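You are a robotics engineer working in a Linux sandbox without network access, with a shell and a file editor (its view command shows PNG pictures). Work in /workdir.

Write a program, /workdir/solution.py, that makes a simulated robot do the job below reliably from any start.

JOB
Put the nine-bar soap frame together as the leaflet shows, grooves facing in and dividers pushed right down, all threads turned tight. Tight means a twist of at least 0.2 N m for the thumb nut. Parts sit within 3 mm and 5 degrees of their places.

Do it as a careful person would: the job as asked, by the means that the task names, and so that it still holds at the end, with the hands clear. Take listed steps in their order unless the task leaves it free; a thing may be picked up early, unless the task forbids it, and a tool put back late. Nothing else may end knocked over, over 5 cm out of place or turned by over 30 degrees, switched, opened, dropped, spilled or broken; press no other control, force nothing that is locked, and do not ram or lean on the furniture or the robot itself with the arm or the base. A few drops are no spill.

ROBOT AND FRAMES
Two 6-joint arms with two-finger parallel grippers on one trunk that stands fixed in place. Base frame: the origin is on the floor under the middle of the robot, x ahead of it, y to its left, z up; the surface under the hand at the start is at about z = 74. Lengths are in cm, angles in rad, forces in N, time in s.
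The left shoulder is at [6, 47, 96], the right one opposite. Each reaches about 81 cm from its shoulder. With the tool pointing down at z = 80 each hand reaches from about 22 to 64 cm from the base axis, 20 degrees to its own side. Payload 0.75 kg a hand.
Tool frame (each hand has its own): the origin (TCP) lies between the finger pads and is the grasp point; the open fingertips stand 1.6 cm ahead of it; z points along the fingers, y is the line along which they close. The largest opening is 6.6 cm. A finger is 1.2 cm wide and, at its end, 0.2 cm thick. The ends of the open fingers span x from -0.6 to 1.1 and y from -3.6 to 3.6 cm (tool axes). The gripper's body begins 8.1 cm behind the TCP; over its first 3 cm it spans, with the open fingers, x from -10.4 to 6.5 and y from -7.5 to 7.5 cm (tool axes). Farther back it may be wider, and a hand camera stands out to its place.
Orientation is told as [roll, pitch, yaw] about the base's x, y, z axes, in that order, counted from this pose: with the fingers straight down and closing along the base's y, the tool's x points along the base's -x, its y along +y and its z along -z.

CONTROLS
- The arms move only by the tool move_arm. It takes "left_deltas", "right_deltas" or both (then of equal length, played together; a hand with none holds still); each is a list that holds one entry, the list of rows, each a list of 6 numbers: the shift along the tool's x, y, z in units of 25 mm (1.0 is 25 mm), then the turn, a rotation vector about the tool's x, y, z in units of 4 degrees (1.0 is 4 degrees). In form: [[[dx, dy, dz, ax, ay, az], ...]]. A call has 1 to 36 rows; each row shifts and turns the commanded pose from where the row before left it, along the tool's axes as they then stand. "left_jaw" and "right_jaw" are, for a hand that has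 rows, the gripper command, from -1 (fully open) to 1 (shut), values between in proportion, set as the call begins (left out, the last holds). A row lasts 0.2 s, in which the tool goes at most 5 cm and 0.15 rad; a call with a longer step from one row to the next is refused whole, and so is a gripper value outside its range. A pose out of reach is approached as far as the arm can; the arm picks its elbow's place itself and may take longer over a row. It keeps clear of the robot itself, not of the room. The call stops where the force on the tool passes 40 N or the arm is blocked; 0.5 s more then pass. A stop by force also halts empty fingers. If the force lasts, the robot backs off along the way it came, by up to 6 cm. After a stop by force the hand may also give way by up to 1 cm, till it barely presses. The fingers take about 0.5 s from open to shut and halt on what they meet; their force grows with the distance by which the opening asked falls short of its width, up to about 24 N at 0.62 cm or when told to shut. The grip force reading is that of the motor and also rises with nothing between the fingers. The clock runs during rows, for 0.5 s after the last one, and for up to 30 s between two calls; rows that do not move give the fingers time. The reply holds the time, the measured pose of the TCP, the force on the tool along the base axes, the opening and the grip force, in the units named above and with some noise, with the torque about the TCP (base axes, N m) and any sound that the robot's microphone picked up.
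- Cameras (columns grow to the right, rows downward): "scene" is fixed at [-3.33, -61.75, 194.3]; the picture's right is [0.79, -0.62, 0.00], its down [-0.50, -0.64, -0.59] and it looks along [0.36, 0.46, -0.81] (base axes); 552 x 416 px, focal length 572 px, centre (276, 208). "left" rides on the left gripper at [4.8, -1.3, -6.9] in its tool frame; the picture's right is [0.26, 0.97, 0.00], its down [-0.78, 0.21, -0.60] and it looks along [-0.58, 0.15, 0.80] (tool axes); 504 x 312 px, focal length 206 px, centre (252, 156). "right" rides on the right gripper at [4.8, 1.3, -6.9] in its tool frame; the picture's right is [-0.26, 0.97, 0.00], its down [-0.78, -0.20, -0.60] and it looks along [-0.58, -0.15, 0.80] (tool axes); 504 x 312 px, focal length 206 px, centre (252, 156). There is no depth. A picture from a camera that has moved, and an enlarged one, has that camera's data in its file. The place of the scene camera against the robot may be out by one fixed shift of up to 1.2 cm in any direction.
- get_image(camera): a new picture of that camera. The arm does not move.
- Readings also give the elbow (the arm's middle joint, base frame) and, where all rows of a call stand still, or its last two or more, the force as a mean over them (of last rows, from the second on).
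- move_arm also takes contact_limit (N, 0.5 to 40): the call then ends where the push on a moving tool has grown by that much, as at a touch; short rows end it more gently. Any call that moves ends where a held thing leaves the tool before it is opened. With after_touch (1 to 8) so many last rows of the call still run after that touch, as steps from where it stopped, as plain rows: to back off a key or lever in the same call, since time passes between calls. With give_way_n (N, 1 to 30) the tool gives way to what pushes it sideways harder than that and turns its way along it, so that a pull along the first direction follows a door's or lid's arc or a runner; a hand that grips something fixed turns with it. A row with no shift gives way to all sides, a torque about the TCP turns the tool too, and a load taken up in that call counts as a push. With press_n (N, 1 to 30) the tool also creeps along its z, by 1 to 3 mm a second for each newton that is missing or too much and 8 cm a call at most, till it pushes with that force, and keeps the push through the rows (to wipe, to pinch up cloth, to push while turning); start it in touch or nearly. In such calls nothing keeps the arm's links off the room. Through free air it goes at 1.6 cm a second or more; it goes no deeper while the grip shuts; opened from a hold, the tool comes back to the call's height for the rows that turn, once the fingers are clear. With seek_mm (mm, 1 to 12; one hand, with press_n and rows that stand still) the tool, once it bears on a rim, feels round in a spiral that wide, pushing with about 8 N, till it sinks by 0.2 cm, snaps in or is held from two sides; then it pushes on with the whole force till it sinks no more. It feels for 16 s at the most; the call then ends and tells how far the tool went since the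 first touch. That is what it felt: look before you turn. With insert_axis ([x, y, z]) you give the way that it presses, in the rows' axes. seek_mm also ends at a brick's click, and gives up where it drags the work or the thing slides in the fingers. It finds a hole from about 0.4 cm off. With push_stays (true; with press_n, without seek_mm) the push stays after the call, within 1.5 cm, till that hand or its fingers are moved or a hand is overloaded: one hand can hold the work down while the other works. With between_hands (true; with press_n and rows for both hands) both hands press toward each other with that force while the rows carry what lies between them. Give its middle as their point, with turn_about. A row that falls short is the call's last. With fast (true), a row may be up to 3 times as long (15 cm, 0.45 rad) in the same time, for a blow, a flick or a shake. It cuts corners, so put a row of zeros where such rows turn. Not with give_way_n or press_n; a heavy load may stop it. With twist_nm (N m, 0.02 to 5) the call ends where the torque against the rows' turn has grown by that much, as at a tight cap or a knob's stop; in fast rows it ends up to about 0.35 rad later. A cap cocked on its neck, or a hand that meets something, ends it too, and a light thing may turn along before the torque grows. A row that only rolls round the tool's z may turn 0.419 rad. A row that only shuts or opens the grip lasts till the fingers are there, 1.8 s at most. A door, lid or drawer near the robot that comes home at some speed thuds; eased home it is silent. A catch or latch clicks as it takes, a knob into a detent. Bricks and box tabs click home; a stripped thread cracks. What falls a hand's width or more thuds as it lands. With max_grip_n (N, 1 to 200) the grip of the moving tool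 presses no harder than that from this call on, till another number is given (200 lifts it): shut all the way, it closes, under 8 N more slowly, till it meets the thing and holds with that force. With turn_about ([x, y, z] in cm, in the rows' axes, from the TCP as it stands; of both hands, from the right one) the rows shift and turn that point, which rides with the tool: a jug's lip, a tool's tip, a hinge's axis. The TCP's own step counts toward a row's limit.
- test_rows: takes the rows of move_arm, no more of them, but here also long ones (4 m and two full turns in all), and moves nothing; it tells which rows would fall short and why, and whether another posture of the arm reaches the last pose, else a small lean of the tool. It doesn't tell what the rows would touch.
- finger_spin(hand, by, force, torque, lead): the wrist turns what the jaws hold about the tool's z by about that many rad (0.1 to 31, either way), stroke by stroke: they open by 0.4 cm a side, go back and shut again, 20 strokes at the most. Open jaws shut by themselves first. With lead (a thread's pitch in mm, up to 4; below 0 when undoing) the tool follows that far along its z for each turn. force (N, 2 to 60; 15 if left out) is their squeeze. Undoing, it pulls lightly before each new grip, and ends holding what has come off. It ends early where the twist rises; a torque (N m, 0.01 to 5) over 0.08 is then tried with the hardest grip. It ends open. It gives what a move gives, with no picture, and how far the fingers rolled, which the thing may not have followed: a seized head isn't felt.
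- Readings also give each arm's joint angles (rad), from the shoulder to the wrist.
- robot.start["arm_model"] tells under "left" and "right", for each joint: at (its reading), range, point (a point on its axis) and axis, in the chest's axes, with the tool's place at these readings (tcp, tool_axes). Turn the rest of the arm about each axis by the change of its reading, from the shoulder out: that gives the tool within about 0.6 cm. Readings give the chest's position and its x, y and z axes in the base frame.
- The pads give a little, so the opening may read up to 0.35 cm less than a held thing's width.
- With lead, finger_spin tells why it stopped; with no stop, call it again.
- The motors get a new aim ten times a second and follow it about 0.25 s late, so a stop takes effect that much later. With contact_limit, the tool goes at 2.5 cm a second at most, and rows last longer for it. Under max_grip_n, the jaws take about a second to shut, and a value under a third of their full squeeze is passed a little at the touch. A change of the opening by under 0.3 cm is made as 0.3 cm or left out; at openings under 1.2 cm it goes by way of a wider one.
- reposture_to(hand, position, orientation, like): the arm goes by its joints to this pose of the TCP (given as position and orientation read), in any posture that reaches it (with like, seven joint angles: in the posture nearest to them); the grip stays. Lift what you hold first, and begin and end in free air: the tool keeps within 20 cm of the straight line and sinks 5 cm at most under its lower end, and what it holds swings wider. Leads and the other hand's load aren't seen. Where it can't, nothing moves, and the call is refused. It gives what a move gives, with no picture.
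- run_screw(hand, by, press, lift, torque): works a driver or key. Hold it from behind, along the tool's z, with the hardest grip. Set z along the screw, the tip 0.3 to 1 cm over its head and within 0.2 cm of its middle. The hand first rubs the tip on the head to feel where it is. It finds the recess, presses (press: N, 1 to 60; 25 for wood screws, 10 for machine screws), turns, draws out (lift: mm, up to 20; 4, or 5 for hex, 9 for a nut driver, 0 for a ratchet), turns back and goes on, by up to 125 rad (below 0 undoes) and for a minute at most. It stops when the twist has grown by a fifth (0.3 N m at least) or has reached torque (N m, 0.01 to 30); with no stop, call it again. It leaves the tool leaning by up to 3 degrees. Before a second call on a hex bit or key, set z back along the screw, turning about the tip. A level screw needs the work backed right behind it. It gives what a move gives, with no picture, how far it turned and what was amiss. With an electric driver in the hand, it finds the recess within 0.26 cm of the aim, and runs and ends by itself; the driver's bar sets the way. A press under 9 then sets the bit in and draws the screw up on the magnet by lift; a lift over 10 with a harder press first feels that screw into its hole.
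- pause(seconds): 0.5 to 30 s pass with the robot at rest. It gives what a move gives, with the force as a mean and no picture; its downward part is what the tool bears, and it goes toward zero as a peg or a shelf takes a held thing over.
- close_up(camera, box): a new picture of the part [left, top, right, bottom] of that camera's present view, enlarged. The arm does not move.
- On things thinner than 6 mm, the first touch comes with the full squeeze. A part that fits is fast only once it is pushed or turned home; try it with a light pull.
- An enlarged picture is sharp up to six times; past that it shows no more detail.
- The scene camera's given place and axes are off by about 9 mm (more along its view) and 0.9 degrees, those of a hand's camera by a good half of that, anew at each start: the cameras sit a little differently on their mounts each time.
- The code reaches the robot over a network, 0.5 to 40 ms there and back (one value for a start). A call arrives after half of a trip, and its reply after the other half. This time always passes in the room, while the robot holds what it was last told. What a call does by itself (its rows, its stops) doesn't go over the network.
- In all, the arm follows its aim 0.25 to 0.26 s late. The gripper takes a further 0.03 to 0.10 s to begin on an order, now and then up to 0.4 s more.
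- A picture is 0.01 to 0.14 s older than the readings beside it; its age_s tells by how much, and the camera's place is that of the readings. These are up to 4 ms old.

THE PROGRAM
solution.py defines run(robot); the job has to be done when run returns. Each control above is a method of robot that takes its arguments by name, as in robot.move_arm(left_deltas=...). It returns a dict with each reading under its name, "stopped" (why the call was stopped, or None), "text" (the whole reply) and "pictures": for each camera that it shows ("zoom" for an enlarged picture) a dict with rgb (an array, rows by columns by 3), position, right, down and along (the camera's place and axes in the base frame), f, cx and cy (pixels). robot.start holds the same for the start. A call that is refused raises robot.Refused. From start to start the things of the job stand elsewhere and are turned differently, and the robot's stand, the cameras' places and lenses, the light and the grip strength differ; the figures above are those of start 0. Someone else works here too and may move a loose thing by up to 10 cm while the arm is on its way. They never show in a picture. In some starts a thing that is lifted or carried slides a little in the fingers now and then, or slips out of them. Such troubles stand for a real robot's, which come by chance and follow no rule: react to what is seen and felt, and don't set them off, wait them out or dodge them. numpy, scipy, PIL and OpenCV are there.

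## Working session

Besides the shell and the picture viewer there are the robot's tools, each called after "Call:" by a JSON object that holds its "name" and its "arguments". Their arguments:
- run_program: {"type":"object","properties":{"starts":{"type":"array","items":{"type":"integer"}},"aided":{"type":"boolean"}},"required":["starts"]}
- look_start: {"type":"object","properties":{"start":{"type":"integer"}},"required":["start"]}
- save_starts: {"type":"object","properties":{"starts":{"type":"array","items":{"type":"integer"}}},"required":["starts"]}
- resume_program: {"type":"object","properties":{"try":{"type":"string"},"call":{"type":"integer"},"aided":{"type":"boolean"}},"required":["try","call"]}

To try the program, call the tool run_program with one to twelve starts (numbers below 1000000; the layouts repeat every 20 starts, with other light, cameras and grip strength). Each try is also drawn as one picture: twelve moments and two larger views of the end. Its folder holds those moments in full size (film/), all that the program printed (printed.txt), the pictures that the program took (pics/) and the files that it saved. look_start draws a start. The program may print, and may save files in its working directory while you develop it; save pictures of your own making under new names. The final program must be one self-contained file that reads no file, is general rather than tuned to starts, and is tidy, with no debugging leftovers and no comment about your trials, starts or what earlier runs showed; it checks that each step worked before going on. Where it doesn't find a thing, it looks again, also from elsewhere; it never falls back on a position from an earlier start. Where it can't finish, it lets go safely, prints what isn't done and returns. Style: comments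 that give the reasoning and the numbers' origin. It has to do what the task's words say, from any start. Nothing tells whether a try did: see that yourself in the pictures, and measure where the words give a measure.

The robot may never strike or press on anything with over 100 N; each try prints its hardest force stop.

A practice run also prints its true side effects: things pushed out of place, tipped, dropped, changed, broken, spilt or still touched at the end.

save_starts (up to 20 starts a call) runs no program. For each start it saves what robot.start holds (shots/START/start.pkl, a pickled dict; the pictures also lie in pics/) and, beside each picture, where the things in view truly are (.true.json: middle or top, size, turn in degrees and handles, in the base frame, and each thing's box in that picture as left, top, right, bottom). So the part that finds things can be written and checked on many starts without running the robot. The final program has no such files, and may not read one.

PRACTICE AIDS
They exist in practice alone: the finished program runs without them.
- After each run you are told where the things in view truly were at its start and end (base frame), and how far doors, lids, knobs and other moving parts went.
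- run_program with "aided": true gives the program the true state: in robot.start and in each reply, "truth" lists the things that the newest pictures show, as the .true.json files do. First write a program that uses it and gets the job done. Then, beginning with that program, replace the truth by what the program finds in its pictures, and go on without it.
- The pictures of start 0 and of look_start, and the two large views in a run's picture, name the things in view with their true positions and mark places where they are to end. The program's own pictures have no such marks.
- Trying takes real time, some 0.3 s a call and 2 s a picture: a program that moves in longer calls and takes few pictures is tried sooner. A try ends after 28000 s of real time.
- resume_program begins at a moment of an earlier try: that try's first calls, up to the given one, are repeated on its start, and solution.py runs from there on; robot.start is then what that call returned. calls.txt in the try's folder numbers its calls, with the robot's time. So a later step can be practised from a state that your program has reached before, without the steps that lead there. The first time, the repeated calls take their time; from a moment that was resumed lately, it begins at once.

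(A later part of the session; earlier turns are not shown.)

```bash
cd /workdir && ls && wc -l src/*
```

```text
G.pkl
__pycache__
armerr.pkl
build.sh
cams5.pkl
cams5b.pkl
contrasts.npy
dev.py
devhook.py
dist.py
dry.py
ev.py
exp.py
explib.py
explib2.py
kin.py
lg.sh
mont.py
o1.txt
o2.txt
off.py
off_old.py
old
ov.py
pics
resume.sh
runs
shots
sn.py
snap.py
snaps
solution.py
src
start0
stitch.py
sub.py
t1.py
t10.py
t2.py
t2b.py
t3.py
t4.py
t5.py
t6.py
t7.py
t8.py
t9.py
view
    70 src/a_geom.py
   249 src/b_model.py
   436 src/c_vision.py
   198 src/d_arm.py
   257 src/e_cell.py
   303 src/f_find.py
    91 src/g_grasp.py
   341 src/h_hands.py
   505 src/i_job.py
  2450 total
```

```bash
cd /workdir && cat src/a_geom.py src/b_model.py
```

```text
import collections
import contextlib
import copy
import itertools

import cv2
import numpy as np
from scipy.spatial.transform import Rotation

# ---------------------------------------------------------------------------------------------
# Poses: 4 x 4 matrices, lengths in cm, angles in rad
# ---------------------------------------------------------------------------------------------

DEG = np.pi / 180
X, Y, Z = np.eye(3)


def turn(vector):
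    return cv2.Rodrigues(np.array(vector, float))[0]


def turn_of(matrix):
    return Rotation.from_matrix(matrix).as_rotvec()


def pose(position=(0, 0, 0), rotation=np.eye(3)):
    T = np.eye(4)
    T[:3, :3], T[:3, 3] = rotation, position
    return T


def flat(x, y, z, yaw=0.0):
    return pose((x, y, z), turn(Z * yaw))


def inverse(T):
    return pose(-T[:3, :3].T @ T[:3, 3], T[:3, :3].T)


def apply(T, points):
    return np.asarray(points, float) @ T[:3, :3].T + T[:3, 3]


def step_pose(step):
    return pose(step[:3], turn(step[3:]))


def step_between(A, B):
    """Shift and turn that lead from pose A to pose B, in A's axes."""
    T = inverse(A) @ B
    return np.r_[T[:3, 3], turn_of(T[:3, :3])]


def shifted(T, shift):
    return pose(T[:3, 3] + shift, T[:3, :3])


def yaw_of(T):
    return np.arctan2(T[1, 0], T[0, 0])


def wrap(angle, period=2 * np.pi):
    return (angle + period / 2) % period - period / 2


def unit(vector):
    return vector / np.linalg.norm(vector)


norm = np.linalg.norm


# ---------------------------------------------------------------------------------------------
# Models of the things. Each is a few convex solids; its origin is the middle of its foot,
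# x runs along it and z up.
# ---------------------------------------------------------------------------------------------

TABLE_Z = 74.0
TABLE, WHITE, BROWN, YELLOW, RACK, BLUE, PINK, GROOVE, BLACK, STEEL, HOLE, FINGER, VOID, HIDDEN = range(14)


class Solid:
    """The convex body between two matching rings of corners."""

    def __init__(self, first, second, tint):
        first, second = np.array(first, float), np.array(second, float)
        n = len(first)
        self.tint = tint
        self.corners = np.vstack([first, second])
        ring = [(i, (i + 1) % n) for i in range(n)]
        self.edges = np.array(ring + [(a + n, b + n) for a, b in ring] + [(i, i + n) for i in range(n)])
        caps = [np.cross(r[1] - r[0], r[2] - r[0]) for r in (first, second)]
        normals = np.vstack([np.cross(np.roll(first, -1, 0) - first, second - first)] + caps)
        points = np.vstack([first, first[0], second[0]])
        outward = np.sign(np.sum(normals * (points - self.corners.mean(0)), axis=1))
        self.normals = normals * (outward / norm(normals, axis=1))[:, None]
        self.offsets = np.sum(self.normals * points, axis=1)


def prism(outline, axis, low, high, tint):
    """A convex outline, given in the two other axes, drawn out along one axis."""
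    return Solid(*(np.insert(np.array(outline, float), axis, level, axis=1) for level in (low, high)), tint)


def oblong(xs, ys, z):
    return [(xs[0], ys[0], z), (xs[1], ys[0], z), (xs[1], ys[1], z), (xs[0], ys[1], z)]


def box(xs, ys, zs, tint):
    return Solid(oblong(xs, ys, zs[0]), oblong(xs, ys, zs[1]), tint)


def disc(x, y, radius, zs, tint, sides=20):
    angles = np.arange(sides) * 2 * np.pi / sides
    return prism(np.c_[x + radius * np.cos(angles), y + radius * np.sin(angles)], 2, zs[0], zs[1], tint)


def span(half):
    return -half, half


G = dict(plate=1.6, floor=2.0, floor_x=9.85, floor_y=7.45, plate_x=13.5, plate_y=10.5,
         post_in=11.09, post_out=12.5, post_y0=6.31, post_y1=9.35, top=6.2, lead=0.15, lead_h=0.4,
         wing_x=8.7, wing_in=8.67, wing_out=9.35, wing_top=6.2, wlead=0.15, wlead_h=0.4,
         stud_x=11.8, stud_y=8.05, stud_r=0.3, stud_top=8.8, stud_c=0.05,
         side_l=11.0, side_g=3.35, end_l=7.45, end_g=2.55, wall_t=0.55, wall_h=4.6, groove=0.21, groove_y=0.15,
         flare=0.16, flare_h=0.3, end_c=0.12, end_ch=0.25, side_c=0.12, side_ch=0.25,
         long_l=10.25, long_g=3.35, cross_l=7.85, cross_g=2.55, div_t=0.15, div_h=4.2, slot=0.21, slot_h=2.05,
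         sflare=0.17, sflare_h=0.28, div_c=0.19, div_ch=0.3,
         bar_l=13.0, bar_w=1.0, bar_h=1.2, hole_x=11.8, hole_r=0.4, nut_r=1.35, nut_h=1.6, nut_hole=0.33,
         board=0.8, rail_x=7.0, rail_y0=-3.55, rail_y1=10.5, brail_x=7.0, brail_w=0.58, brail_y0=-11.8, brail_y1=-4.45,
         rail_w=0.58, rail_top=2.2, srail_x=5.2, lrack_x=13.5, srack_x=10, rack_y=12.5,
         f_z=1.52, f_x0=-0.11, f_x1=0.88, f_t=0.158, f_r0=-1.09, f_r1=1.41, f_rt=1.42, f_y=-0.013, f_ry=0.258)


def base_solids():
    g = G
    solids = [box(span(g['plate_x']), span(g['plate_y']), (0, g['plate']), WHITE),
              box(span(g['floor_x']), span(g['floor_y']), (g['plate'], g['floor']), WHITE)]
    for sx, sy in itertools.product((1, -1), repeat=2):
        post = [(g['post_in'], g['plate']), (g['post_out'], g['plate']), (g['post_out'], g['top']),
                (g['post_in'] + g['lead'], g['top']), (g['post_in'], g['top'] - g['lead_h'])]
        wing = [(g['wing_in'], g['plate']), (g['wing_out'], g['plate']), (g['wing_out'], g['wing_top']),
                (g['wing_in'] + g['wlead'], g['wing_top']), (g['wing_in'], g['wing_top'] - g['wlead_h'])]
        solids += [prism(np.array(post) * (sx, 1), 1, sy * g['post_y0'], sy * g['post_y1'], BROWN),
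                   prism(np.array(wing) * (sy, 1), 0, sx * g['wing_x'], sx * g['post_in'], BROWN),
                   disc(sx * g['stud_x'], sy * g['stud_y'], g['stud_r'], (g['top'], g['stud_top'] - g['stud_c']), STEEL)]
    return solids


def wall_solids(half, groove_at, c, ch):
    """A side or an end: a back plate and three panels with the grooves between them, facing +y."""
    g = G
    h, w, f, fh = g['wall_h'], g['groove'], g['flare'], g['flare_h']
    back = [(-half + c, 0), (half - c, 0), (half, ch), (half, h), (-half, h), (-half, ch)]
    a, b = groove_at - w, groove_at + w
    middle = [(-a, 0), (a, 0), (a, h - fh), (a - f, h), (-a + f, h), (-a, h - fh)]
    outer = np.array([(b, 0), (half - c, 0), (half, ch), (half, h), (b + f, h), (b, h - fh)])
    return [prism(back, 1, -g['wall_t'], g['groove_y'], YELLOW)] + [
        prism(panel, 1, g['groove_y'], g['wall_t'], YELLOW) for panel in (middle, outer, outer * (-1, 1))] + [
        box((k * a, k * b), (g['groove_y'], g['wall_t'] - 0.002), (0.002, h - fh), GROOVE) for k in (1, -1)]


def divider_solids(half, slot_at, slots_up, tint):
    g = G
    h, m, f, fh, c, ch = g['div_h'], g['slot_h'], g['sflare'], g['sflare_h'], g['div_c'], g['div_ch']
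    a, b = slot_at - g['slot'], slot_at + g['slot']
    if slots_up:
        strip = [(-half + c, 0), (half - c, 0), (half, ch), (half, m), (-half, m), (-half, ch)]
        middle = [(-a, m), (a, m), (a, h - fh), (a - f, h), (-a + f, h), (-a, h - fh)]
        outer = np.array([(b, m), (half, m), (half, h), (b + f, h), (b, h - fh)])
    else:
        strip = [(-half, m), (half, m), (half, h), (-half, h)]
        middle = [(-a, m), (a, m), (a, fh), (a - f, 0), (-a + f, 0), (-a, fh)]
        outer = np.array([(b, m), (half, m), (half, ch), (half - c, 0), (b + f, 0), (b, fh)])
    return [prism(part, 1, -g['div_t'], g['div_t'], tint) for part in (strip, middle, outer, outer * (-1, 1))]


def bar_solids():
    g = G
    return [box(span(g['bar_l']), span(g['bar_w']), (0, g['bar_h']), BROWN)] + [
        disc(x, 0, g['hole_r'], (-0.002, g['bar_h'] + 0.002), HOLE, 12) for x in span(g['hole_x'])]


def nut_solids():
    g = G
    return [disc(0, 0, g['nut_r'], (0.57, g['nut_h']), BLACK, 12), disc(0, 0, 0.6, (0, 0.57), YELLOW, 12),
            disc(0, 0, g['nut_hole'], (-0.002, g['nut_h'] + 0.002), HOLE, 12)]


def rack_solids(half, rail_at, for_bars):
    g = G
    solids = [box(span(half), span(g['rack_y']), (0, g['board']), RACK)]
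    for x in span(rail_at):
        solids.append(box((x - g['rail_w'], x + g['rail_w']), (g['rail_y0'], g['rail_y1']), (g['board'], g['rail_top']), HIDDEN))
    for x in span(g['brail_x']) if for_bars else ():
        solids.append(box((x - g['brail_w'], x + g['brail_w']), (g['brail_y0'], g['brail_y1']), (g['board'], 1.6), HIDDEN))
    return solids


def finger_solids(side):
    g = G
    def level(z):
        k = (g['f_z'] - z) / 2.75
        mix = lambda a, b: g[a] + k * (g[b] - g[a])
        return oblong((mix('f_x0', 'f_r0'), mix('f_x1', 'f_r1')), (side * mix('f_y', 'f_ry'), side * mix('f_t', 'f_rt')), z)
    rings = [level(-1.23)] + [oblong(xs, side * np.array(ys), z) for xs, ys, z in (
        ((-2.05, 2.0), (0.45, 2.25), -3.45), ((-2.65, 2.85), (0.55, 2.45), -4.75), ((-2.65, 3.05), (0.55, 2.45), -7.7))]
    return [Solid(level(g['f_z']), level(-1.23), FINGER)] + [Solid(a, b, HIDDEN) for a, b in zip(rings, rings[1:])]


def gripper_solids():
    """The gripper's body as the task gives it, and the wrist behind it."""
    return [box((-10.4, 6.5), span(7.5), (-11.1, -8.1), HIDDEN), box((-10.4, 6.5), span(4.5), (-15.0, -11.1), HIDDEN),
            box(span(3.5), span(4.0), (-23.0, -15.0), HIDDEN)]


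def make_solids():
    g = G
    return {'base': base_solids(),
            'side': wall_solids(g['side_l'], g['side_g'], g['side_c'], g['side_ch']),
            'end': wall_solids(g['end_l'], g['end_g'], g['end_c'], g['end_ch']),
            'long divider': divider_solids(g['long_l'], g['long_g'], True, BLUE),
            'cross divider': divider_solids(g['cross_l'], g['cross_g'], False, PINK),
            'bar': bar_solids(), 'nut': nut_solids(),
            'long rack': rack_solids(g['lrack_x'], g['rail_x'], True),
            'short rack': rack_solids(g['srack_x'], g['srail_x'], False),
            'finger+': finger_solids(1), 'finger-': finger_solids(-1), 'hand': gripper_solids(),
            'leaflet': [box((0, 30), span(25), (0, 30), HIDDEN)],
            'link': [box(span(4.0), span(5.0), (-4.0, 34.0), HIDDEN)],
            'turret': [disc(0, 0, 8.0, (-12.0, 4.0), HIDDEN, 8)],
            'platform': [box((-10, 18.2), span(61), (70, 84), VOID)],
            'floor': [box((-150, 0), span(150), (-1, 0.001), VOID)]}


class Shape:
    """A model's solids, with their planes and points along their edges gathered for distance tests."""

    def __init__(self, solids):
        self.solids = solids
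        self.normals = np.vstack([solid.normals for solid in solids])
        self.offsets = np.concatenate([solid.offsets for solid in solids])
        self.firsts = np.cumsum([0] + [len(solid.offsets) for solid in solids[:-1]])
        points = np.vstack([np.linspace(a, b, min(int(norm(b - a) / 0.7) + 2, 60))
                            for solid in solids for a, b in solid.corners[solid.edges]])
        self.points = points[np.unique(np.round(points / 0.2), axis=0, return_index=True)[1]]
        self.low, self.high = points.min(0), points.max(0)
        self.middle, self.size = (self.low + self.high) / 2, self.high - self.low
        self.corners = np.array(list(itertools.product(*zip(self.low, self.high))))

    def distance(self, points, enough):
        near = points[np.all((points > self.low - enough) & (points < self.high + enough), axis=1)]
        if not len(near):
            return enough
        return min(np.maximum.reduceat(near @ self.normals.T - self.offsets, self.firsts, axis=1).min(), enough)


SHAPES = {kind: Shape(solids) for kind, solids in make_solids().items()}


class Body:
    """A thing, a hand or a camera, with its pose in the frame of whatever carries it."""

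    def __init__(self, kind, local=np.eye(4), parent=None):
        self.kind, self.local, self.parent = kind, local, parent
        self.shape = SHAPES.get(kind)

    @property
    def T(self):
        return self.local if self.parent is None else self.parent.T @ self.local

    @property
    def at(self):
        return self.T[:3, 3]

    @property
    def middle(self):
        return apply(self.T, self.shape.middle)

    @property
    def corners(self):
        return apply(self.T, self.shape.corners)

    def put(self, T):
        self.local = T if self.parent is None else inverse(self.parent.T) @ T

    def hand_to(self, parent):
        T = self.T
        self.parent = parent
        self.put(T)

    def chain(self):
        return [self] + (self.parent.chain() if self.parent else [])

    def state(self):
        return self.local

    def restate(self, state, step):
        self.local = state @ step_pose(step)

    def twists(self):
        """Shift and turn, in its own axes, for a unit of each of the six numbers that place it."""
        return np.eye(6)


def gap(movers, obstacles, table=False, enough=5.0):
    """The least distance between two sets of bodies, below 0 where they overlap, and enough at the most."""
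    least = enough
    placed = [(body.shape, body.T, body.middle) for body in obstacles]
    for mover in movers:
        own, T, middle = mover.shape, mover.T, mover.middle
        if table:
            least = min(least, apply(T, own.points)[:, 2].min() - TABLE_Z)
        for shape, U, other_middle in placed:
            if norm(middle - other_middle) < (norm(own.size) + norm(shape.size)) / 2 + least:
                between = inverse(U) @ T
                least = min(least, shape.distance(apply(between, own.points), max(least, 0)),
                            own.distance(apply(inverse(between), shape.points), max(least, 0)))
    return least
```

```bash
cd /workdir && cat src/c_vision.py
```

```text
# ---------------------------------------------------------------------------------------------
# Seeing: the models' edges are drawn into each picture and pulled onto the picture's edges
# ---------------------------------------------------------------------------------------------

# Look of each material on a level face: log brightness, log red/green, log blue/green.
LOOKS = np.array([
    (5.20, 0.08, -0.18),    # table
    (5.45, 0.00, 0.00),     # white
    (4.65, 0.27, -0.28),    # brown
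    (5.00, 0.15, -0.47),    # yellow
    (4.90, 0.16, -0.29),    # rack
    (5.00, -0.27, 0.19),    # blue
    (5.05, 0.55, 0.14),     # pink
    (4.30, 0.19, -0.55),    # groove
    (4.30, -0.02, 0.03),    # black
    (4.90, 0.00, 0.00),     # steel
    (3.40, 0.20, -0.20),    # hole
    (3.70, 0.02, -0.02),    # finger
    (4.30, 0.04, -0.08),    # void: the floor and the robot's platform, of any brightness
    (3.70, 0.00, 0.00)])    # hidden
UPRIGHT_SHADE = np.array([-0.55, 0.06, -0.12])      # an upright face is darker, and tinged by the table
LOOK_SPREAD = np.array([0.35, 0.06, 0.08])
GAMMA = 2.0
TINGE = 0.3
REVERSED = 0.5


def look_of(rgb):
    """Brightness and hue as logarithms, so that exposure and cast drop out of any difference."""
    logs = np.log(rgb + 8.0)
    return np.stack([np.log(rgb.mean(-1) + 8.0), logs[..., 0] - logs[..., 1], logs[..., 2] - logs[..., 1]], -1)


def sample(image, points):
    points = points.astype(np.float32)
    return cv2.remap(image, points[..., 0], points[..., 1], cv2.INTER_LINEAR, borderMode=cv2.BORDER_REPLICATE)


@contextlib.contextmanager
def posed(stance):
    """For a while, the arms' models stand as they did for an earlier picture, or as they are planned to."""
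    now = [(arm, arm.q, arm.width) for arm, _, _ in stance]
    for arm, q, width in stance:
        arm.stand(q, width)
    try:
        yield
    finally:
        for arm, q, width in now:
            arm.stand(q, width)


def in_turn(views):
    """Goes through pictures, or their marks, with the arms' models standing as they did for each."""
    for view in views:
        with posed(view.stance):
            yield view


class View:
    """One picture, plain or enlarged, and the camera (x right, y down, z along) that took it."""

    def __init__(self, picture, camera, stance=()):
        self.camera, self.stance = camera, stance
        self.rgb = np.asarray(picture['rgb'], np.float32)
        self.f = picture['f']
        self.centre = np.array([picture['cx'], picture['cy']]) - 0.5
        self.size = np.array(self.rgb.shape[1::-1])
        self.blurred = {}

    def looks(self, blur):
        sigma = round(1.2 * blur) / 2
        if sigma not in self.blurred:
            self.blurred[sigma] = look_of(cv2.GaussianBlur(self.rgb, (0, 0), sigma))
        return self.blurred[sigma]

    def halved(self):
        half = copy.copy(self)
        half.size, half.f, half.centre = self.size // 2, self.f / 2, (self.centre - 0.5) / 2
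        even = self.rgb[:2 * half.size[1], :2 * half.size[0]]
        half.rgb = cv2.resize(even, tuple(half.size), interpolation=cv2.INTER_AREA)
        return half

    def pixels(self, in_camera):
        return self.f * in_camera[..., :2] / np.maximum(in_camera[..., 2:], 1e-3) + self.centre

    def project(self, points):
        return self.pixels(apply(inverse(self.camera.T), points))

    def rays(self, pixels):
        flat_part = (np.asarray(pixels, float) - self.centre) / self.f
        return np.concatenate([flat_part, np.ones_like(flat_part[..., :1])], -1)

    def on_level(self, pixels, z):
        T = self.camera.T
        rays = self.rays(pixels) @ T[:3, :3].T
        return T[:3, 3] + rays * ((z - T[2, 3]) / np.minimum(rays[..., 2:], -1e-3))

    def inside(self, pixels, margin=0):
        return np.all((pixels >= margin) & (pixels <= self.size - 1 - margin), axis=-1)

    def cast(self, pixels, bodies):
        """Depth, material and face normal (camera axes) of what the models show at these pixels."""
        to_camera = inverse(self.camera.T)
        rays = self.rays(pixels)
        up = to_camera[:3, 2]
        depth = (TABLE_Z - self.camera.at[2]) / np.minimum(rays @ up, -1e-3)
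        tint, normal = np.full(len(rays), TABLE), np.tile(up, (len(rays), 1))
        low, high = pixels.min(0), pixels.max(0)
        for body in bodies:
            T = to_camera @ body.T
            for solid in body.shape.solids:
                corners = apply(T, solid.corners)
                if corners[:, 2].max() < 0.5:
                    continue
                near = np.arange(len(rays))
                if corners[:, 2].min() > 0.5:
                    drawn = self.pixels(corners)
                    a, b = drawn.min(0), drawn.max(0)
                    if (a > high).any() or (b < low).any():
                        continue
                    near = np.flatnonzero((pixels[:, 0] >= a[0]) & (pixels[:, 0] <= b[0])
                                          & (pixels[:, 1] >= a[1]) & (pixels[:, 1] <= b[1]))
                normals = solid.normals @ T[:3, :3].T
                slope = rays[near] @ normals.T
                t = (solid.offsets + normals @ T[:3, 3]) / np.where(np.abs(slope) < 1e-9, 1e-9, slope)
                entries = np.where(slope < 0, t, -1e9)
                entry, leave = entries.max(1, initial=-1e9), np.where(slope >= 0, t, 1e9).min(1, initial=1e9)
                hit = (entry < leave) & (entry > 0.5) & (entry < depth[near])
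                if hit.any():
                    depth[near[hit]], tint[near[hit]] = entry[hit], solid.tint
                    normal[near[hit]] = normals[entries[hit].argmax(1)]
        return depth, tint, normal


class Marks:
    """Points on the visible edges of some bodies in one view, with the contrast expected there."""

    def __init__(self, view, bodies, scene, spacing=6.0):
        self.view, self.stance, self.bodies = view, view.stance, list(bodies)
        to_camera = inverse(view.camera.T)
        found = [self.spread(k, to_camera @ body.T, spacing) for k, body in enumerate(self.bodies)]
        self.owner, self.local, self.points, along, self.edge = (np.concatenate(column) for column in zip(*found))
        self.count = len(self.owner)
        if not self.count:
            return
        pixels = view.pixels(self.points)
        tangent = view.pixels(self.points + 0.01 * along) - pixels
        tangent /= norm(tangent, axis=1, keepdims=True) + 1e-12
        self.normal = tangent[:, ::-1] * (1, -1)
        # Rays just beside a point tell whether it is seen; rays farther out, what lies either side.
        beside = pixels + np.array([-0.05, 0.05, -1.8, 1.8])[:, None, None] * self.normal
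        depth, tint, face = (a.reshape(4, self.count, *a.shape[1:]) for a in view.cast(beside.reshape(-1, 2), scene))
        gap = depth[:2] - self.points[:, 2]
        seen = (gap.min(0) > -0.08) & (np.abs(gap).min(0) < 0.08)
        bent = np.sum(face[0] * face[1], axis=1) < 0.8
        real = (tint[0] != tint[1]) | bent | (np.abs(gap).max(0) > 0.25)
        clean = (tint[0] == tint[2]) & (tint[1] == tint[3]) & (tint != HIDDEN).all(0)
        clean &= (np.sum(face[:2] * face[2:], axis=2) > 0.8).all(0) | (tint[0] != tint[1])
        upright = (1 - np.clip(face[2:] @ to_camera[:3, 2], 0, 1)) * (tint[2:] < STEEL)
        looks = LOOKS[tint[2:]] + UPRIGHT_SHADE * upright[..., None]
        self.contrast, self.crease = looks[1] - looks[0], tint[2] == tint[3]
        # Where an upright face meets something else, each tinges the other, and the step in hue is smaller.
        self.contrast[:, 1:] *= 1 - TINGE * upright.max(0)[:, None] * ~self.crease[:, None]
        # The hue of something nearly black tells little.
        dark = np.clip(np.exp(4.9 - looks[..., :1].min(0)), 1.0, 3.5)
        self.spreads = LOOK_SPREAD * dark ** (0.2, 1.0, 1.0)
        self.spreads[(tint[2:] == VOID).any(0), 0] *= 3
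        keep = seen & real & clean & (norm(self.contrast / self.spreads, axis=1) > 0.9)
        for name in ('owner', 'local', 'points', 'normal', 'contrast', 'spreads', 'crease', 'edge'):
            setattr(self, name, getattr(self, name)[keep])
        self.count = int(keep.sum())

    def spread(self, index, T, spacing):
        view, solids = self.view, self.bodies[index].shape.solids
        ends = np.concatenate([solid.corners[solid.edges] for solid in solids])
        in_camera = apply(T, ends)
        depth = np.maximum(in_camera[..., 2].mean(1), 3.0)
        length = norm(ends[:, 1] - ends[:, 0], axis=1) * view.f / depth
        counts = np.where(length > 1.0, np.clip(np.round(length / spacing), 1, 300), 0).astype(int)
        edge = np.repeat(np.arange(len(ends)), counts)
        part = ((np.arange(len(edge)) - np.repeat(np.cumsum(counts) - counts, counts) + 0.5) / counts[edge])[:, None]
        local = ends[edge, 0] * (1 - part) + ends[edge, 1] * part
        points = apply(T, local)
        ok = (points[:, 2] > 1.5) & view.inside(view.pixels(points), 4)
        # The fingers' model is true only as their own hand's camera sees them.
        ok &= solids[0].tint != FINGER or self.bodies[index].parent is view.camera.parent
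        along = (in_camera[:, 1] - in_camera[:, 0])[edge[ok]]
        return np.full(ok.sum(), index), local[ok], points[ok], along, edge[ok] + 1000 * index

    def world(self):
        points = np.empty_like(self.local)
        for k, body in enumerate(self.bodies):
            points[self.owner == k] = apply(body.T, self.local[self.owner == k])
        return points

    def likeness(self, contrast):
        """0 to 1: how well a measured contrast agrees with the expected one, in kind and in size."""
        expected, measured = (self.contrast / self.spreads)[:, None], contrast / self.spreads[:, None]
        share = np.sum(measured * expected, -1) / np.sum(expected ** 2, -1)
        # Shade may deepen a step in brightness, and blur may wash out half of a step in hue.
        light = np.maximum(np.abs(measured[..., 0] - 1.3 * expected[..., 0]) - 0.6 * np.abs(expected[..., 0]), 0)
        hue, own = measured[..., 1:], expected[..., 1:]
        depth = np.clip(np.sum(hue * own, -1) / (np.sum(own ** 2, -1) + 1e-6), 0.5, 1.4)
        miss = light ** 2 + np.sum((hue - depth[..., None] * own) ** 2, -1) / (1 + 0.03 * np.sum(own ** 2, -1))
        return np.clip(share / 0.4, 0, 1) / (1 + (miss / 3.0) ** 2)

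    def search(self, reach):
        """Look across each mark, reach pixels either way, for the few edges that could be its own."""
        self.origin = self.view.project(self.world())
        limit = np.broadcast_to(reach, self.count)[:, None] + 0.5
        steps = np.arange(-int(limit.max()) - 3, int(limit.max()) + 4)
        line = self.origin[:, None] + steps[None, :, None] * self.normal[:, None]
        tangent = (self.normal[:, ::-1] * (-1, 1))[:, None]
        colours = sum(sample(self.view.rgb, line + k * tangent) for k in (-1.3, 0, 1.3)) / 3
        # The lens blurs the light itself, so an edge lies midway only with the gamma taken out.
        light = 255 * (colours / 255) ** GAMMA
        slope = norm(light[:, 2:] - light[:, :-2], axis=2)
        before, here, after = slope[:, :-2], slope[:, 1:-1], slope[:, 2:]
        looks = look_of(colours)
        contrast = looks[:, 4:] - looks[:, :-4]
        merit = self.likeness(contrast)
        # Light from the white base can make an upright face brighter than the top.
        merit = np.maximum(merit, REVERSED * self.crease[:, None] * self.likeness(-contrast))
        merit *= (here >= before) & (here > after) & self.view.inside(line[:, 2:-2], 2) & (np.abs(steps[2:-2]) <= limit)
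        # A shadow's border is soft: it spreads its change over more pixels than a real edge.
        sharp = here / (norm(light[:, 4:] - light[:, :-4], axis=2) + 2.0)
        merit *= np.clip((sharp - 0.3) / 0.3, 0, 1)
        place = steps[2:-2] + 0.5 * (before - after) / np.minimum(before - 2 * here + after, -1e-6)
        best = np.argsort(-merit, axis=1)[:, :4]
        self.places, self.merits = np.take_along_axis(place, best, 1), np.take_along_axis(merit, best, 1)

    def misses(self, width):
        """Distance from each mark to its most likely edge, and the trust in that pairing."""
        now = np.sum((self.view.project(self.world()) - self.origin) * self.normal, axis=1)
        miss = self.places - now[:, None]
        trust = self.merits / (1 + (miss / np.reshape(width, (-1, 1))) ** 2) ** 2
        best = trust.argmax(1)[:, None]
        miss, top = np.take_along_axis(miss, best, 1)[:, 0], np.take_along_axis(trust, best, 1)[:, 0]
        return miss, top * top / (trust.sum(1) + 1e-9)

    def errors(self):
        """Error in pixels shared by the marks of one edge: 0.4 in the picture, 0.2 mm in the model."""
        return np.hypot(0.4, 0.02 * self.view.f / self.points[:, 2])

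    def hits(self):
        miss, trust = self.misses(3 * self.errors())
        return (np.abs(miss) < 2.5 * self.errors()) & (trust > 0.12)

    def pulls(self):
        """How far each mark moves across its edge for a shift along each of the base frame's axes."""
        C = self.view.camera.T
        p = apply(inverse(C), self.world())
        return np.c_[self.normal, -np.sum(self.normal * p[:, :2], axis=1) / p[:, 2]] * self.view.f / p[:, 2:] @ C[:3, :3].T

    def slopes(self, free):
        """How far each mark moves across its edge for each of the numbers that place the free bodies."""
        points, across = self.world(), self.pulls()
        chains, camera_chain = [body.chain() for body in self.bodies], self.view.camera.chain()
        J = np.zeros((self.count, 6 * len(free)))
        for k, body in enumerate(free):
            sign = np.array([body in chain for chain in chains], float)[self.owner] - (body in camera_chain)
            if sign.any():
                T = body.T
                moment = np.cross(points - T[:3, 3], across)
                J[:, 6 * k:6 * k + 6] = sign[:, None] * np.c_[across @ T[:3, :3], moment @ T[:3, :3]] @ body.twists()
        return J


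Support = collections.namedtuple('Support', 'share weakest count')


def support(marked, group):
    """How well a group of bodies fits. One that has slid along itself still fits with most marks, but not in that direction."""
    hits, pulls = [np.zeros(0)], [np.zeros((0, 3))]
    for marks in marked:
        own = np.isin(marks.owner, [k for k, body in enumerate(marks.bodies) if body in group])
        hits, pulls = hits + [marks.hit[own]], pulls + [marks.pull[own] @ group[0].T[:3, :3]]
    hits, pulls = np.concatenate(hits), np.concatenate(pulls)
    weights = np.minimum(4 * pulls ** 2 / np.sum(pulls ** 2, axis=1, keepdims=True), 1)
    return Support(hits.sum() / max(len(hits), 1), np.min((hits @ weights + 3) / (weights.sum(0) + 4)), len(hits))


def pair_up(marked, A, beam=80):
    """Decides which edge belongs to which mark, by a beam search; A holds the marks' moves per sigma.

    Each guess takes the marks in turn, pairs them with an edge or with none, and narrows its estimate.
    """
    places, merits, errors, crowd = (np.concatenate(column) for column in zip(*(
        (marks.places, marks.merits, marks.errors(), np.bincount(marks.owner)[marks.owner] * np.bincount(marks.edge)[marks.edge])
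        for marks in marked)))
    chosen = np.flatnonzero(merits[:, 0] > 0.1)
    if len(chosen) < 4:
        return np.zeros(A.shape[1])
    shuffle = np.random.default_rng(0)
    chosen = chosen[np.argsort(shuffle.exponential(size=len(chosen)) * np.sqrt(crowd[chosen]))[:60 + 50 * len(marked)]]
    squares, axes = np.linalg.eigh(A[chosen].T @ A[chosen])
    sizes, axes = np.sqrt(np.abs(squares[::-1])), axes.T[::-1]
    n = int(np.clip(np.sum(sizes > 1.0), 1, 18))
    means, spreads, scores = np.zeros((1, n)), np.eye(n)[None], np.zeros(1)
    key = shuffle.integers(1, 10 ** 9, n)
    for i, a in zip(chosen, A[chosen] @ axes[:n].T):
        gain = spreads @ a
        variance = gain @ a + (1.5 * errors[i]) ** 2 + 0.02 ** 2 * (a @ a)
        miss = places[i] - (means @ a)[:, None]
        # Odds against a chance edge (one in 30 pixels); one mark in three may show no edge at all.
        odds = 8.0 * merits[i] * np.exp(-0.5 * miss ** 2 / variance[:, None]) / np.sqrt(variance)[:, None]
        options = (scores[:, None] + np.log(np.c_[odds + 1e-9, np.full(len(means), 0.33)])).ravel()
        order = np.argsort(-options)[:3 * beam]
        parent, pick = np.divmod(order[options[order] > options.max() - 14], odds.shape[1] + 1)
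        paired = (pick < odds.shape[1]) / variance[parent]
        moved = means[parent] + gain[parent] * (paired * miss[parent, np.minimum(pick, odds.shape[1] - 1)])[:, None]
        cells = np.round(moved * sizes[:n] / np.sqrt(len(chosen)) / 1.5).astype(np.int64) @ key
        keep = np.sort(np.unique(cells, return_index=True)[1])[:beam]
        parent, g = parent[keep], gain[parent[keep]]
        spreads = spreads[parent] - g[:, :, None] * g[:, None] * paired[keep, None, None]
        means, scores = moved[keep], options[order[keep]]
    return means[0] @ axes[:n]


def doubt(shift, angle):
    """Standard deviations of a pose along and about its own axes, from cm and degrees."""
    return np.maximum(np.r_[np.broadcast_to(shift, 3), np.broadcast_to(angle, 3) * DEG], 1e-4)


class Belief:
    """A Kalman filter over the poses of all things, arms and cameras; each picture is one update."""

    def __init__(self):
        self.bodies, self.P = [], np.zeros((0, 0))

    def part(self, body):
        k = 6 * self.bodies.index(body)
        return slice(k, k + 6)

    def doubt(self, body):
        return np.sqrt(np.diag(self.P)[self.part(body)])

    def loosen(self, body, doubts, kept=1.0, frame=None):
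        """Adds doubt, told in the body's axes or in another frame's; of the old doubt the share kept stays."""
        if body not in self.bodies:
            self.bodies.append(body)
            self.P = np.pad(self.P, (0, 6))
        root = np.diag(doubts)
        if frame is not None:
            T = inverse(body.T) @ frame
            R = T[:3, :3]
            root = np.block([[R, np.cross(T[:3, 3], R.T).T], [0 * R, R]]) @ root
        part = self.part(body)
        self.P[part] *= kept
        self.P[:, part] *= kept
        self.P[part, part] += root @ root.T

    def reset(self, body, doubts, frame=None):
        self.loosen(body, doubts, 0.0, frame)

    def forget(self, body):
        part = self.part(body)
        self.P = np.delete(np.delete(self.P, part, 0), part, 1)
        self.bodies.remove(body)

    def saved(self):
        return [body.state() for body in self.bodies], self.P.copy()

    def restore(self, saved):
        self.step_from(saved[0], np.zeros(len(self.P)))
        self.P = saved[1].copy()

    def step_from(self, states, step):
        for body, state, own in zip(self.bodies, states, step.reshape(-1, 6)):
            body.restate(state, own)

    def update(self, views, bodies, scene):
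        """Fits the bodies to some pictures at once. Gives the marks of each picture that shows any."""
        states, P = self.saved()
        root = np.linalg.cholesky(P + 1e-12 * np.eye(len(P)))
        scales, marked, moves = {}, [], []
        for view in in_turn(views if bodies else ()):
            marks, coarse, scale = Marks(view, bodies, scene), view, 1
            reach = np.percentile(3 * norm(marks.slopes(self.bodies) @ root, axis=1), 80) if marks.count >= 6 else 0
            while reach > 36 * scale and scale < 4:
                coarse, scale = coarse.halved(), 2 * scale
            marks = Marks(coarse, bodies, scene, 4.0) if scale > 1 else marks
            if reach and marks.count:
                moves.append(marks.slopes(self.bodies) @ root)
                marks.search(np.clip(3.3 * norm(moves[-1], axis=1) + 2, 3, 45))
                scales[view], marked = scale, marked + [marks]
        if not marked:
            return []
        sigmas = pair_up(marked, np.vstack(moves))
        self.step_from(states, root @ sigmas)
        # Then least squares, with a window round each mark that narrows from round to round.
        for rounds in (((2.0, 2.0), (1.0, 1.5)), ((2.5, 0), (2.0, 0), (2.0, 0))):
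            marked = [Marks(view, bodies, scene) for view in in_turn(scales)]
            marked = [marks for marks in marked if marks.count]
            for marks in in_turn(marked):
                marks.search(np.maximum(1.5 * np.dot(rounds[0], (1, scales[marks.view])), 3 * marks.errors()))
            for window in rounds:
                H, pull = np.eye(len(P)), 0.0
                for marks in in_turn(marked):
                    width, errors = np.dot(window, (1, scales[marks.view])), marks.errors()
                    miss, trust = marks.misses(width * np.maximum(errors, 0.5))
                    A = marks.slopes(self.bodies) @ root
                    # An edge tells two things, where its two ends are, however many marks it bears.
                    weight = trust / (0.5 ** 2 + errors ** 2 * np.maximum(np.bincount(marks.edge, trust)[marks.edge] / 2, 1))
                    H, pull = H + A.T @ (A * weight[:, None]), pull + A.T @ (weight * (miss + A @ sigmas))
                sigmas = np.linalg.solve(H, pull + 0 * sigmas)
                self.step_from(states, root @ sigmas)
        self.P = root @ np.linalg.solve(H, root.T)
        for marks in in_turn(marked):
            marks.hit, marks.pull = marks.hits(), marks.pulls()
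        return marked


def step_merits(view, bodies, scene, mover, steps, blur):
    """Tries many steps of a mover that carries the bodies. Gives each step's summed merit, and the number of marks."""
    marks = Marks(view, bodies, scene, spacing=max(5.0, 2.0 * blur))
    if not marks.count:
        return np.zeros(len(steps)), 0
    looks = view.looks(blur)
    local, to_camera = apply(inverse(mover.T), marks.world()), inverse(view.camera.T) @ mover.T
    rotations = Rotation.from_rotvec(steps[:, 3:]).as_matrix()
    across, merits = 1.3 * blur * marks.normal[:, None], []
    for k in range(0, len(steps), 1000):
        moved = local @ rotations[k:k + 1000].transpose(0, 2, 1) + steps[k:k + 1000, None, :3]
        pixels = view.pixels(apply(to_camera, moved)).transpose(1, 0, 2)
        merit = marks.likeness(sample(looks, pixels + across) - sample(looks, pixels - across))
        merits.append(np.sum(np.where(view.inside(pixels), merit, 0.4), axis=0))
    return np.concatenate(merits), marks.count


def grid(*ranges):
    """All steps of a six-axis grid; each range is (limit, pitch), or 0 for an axis that is held."""
    axes = [np.arange(-round(r[0] / r[1]), round(r[0] / r[1]) + 1) * r[1] if r else [0.0] for r in ranges]
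    return np.stack(np.meshgrid(*axes, indexing='ij'), -1).reshape(-1, 6)
```

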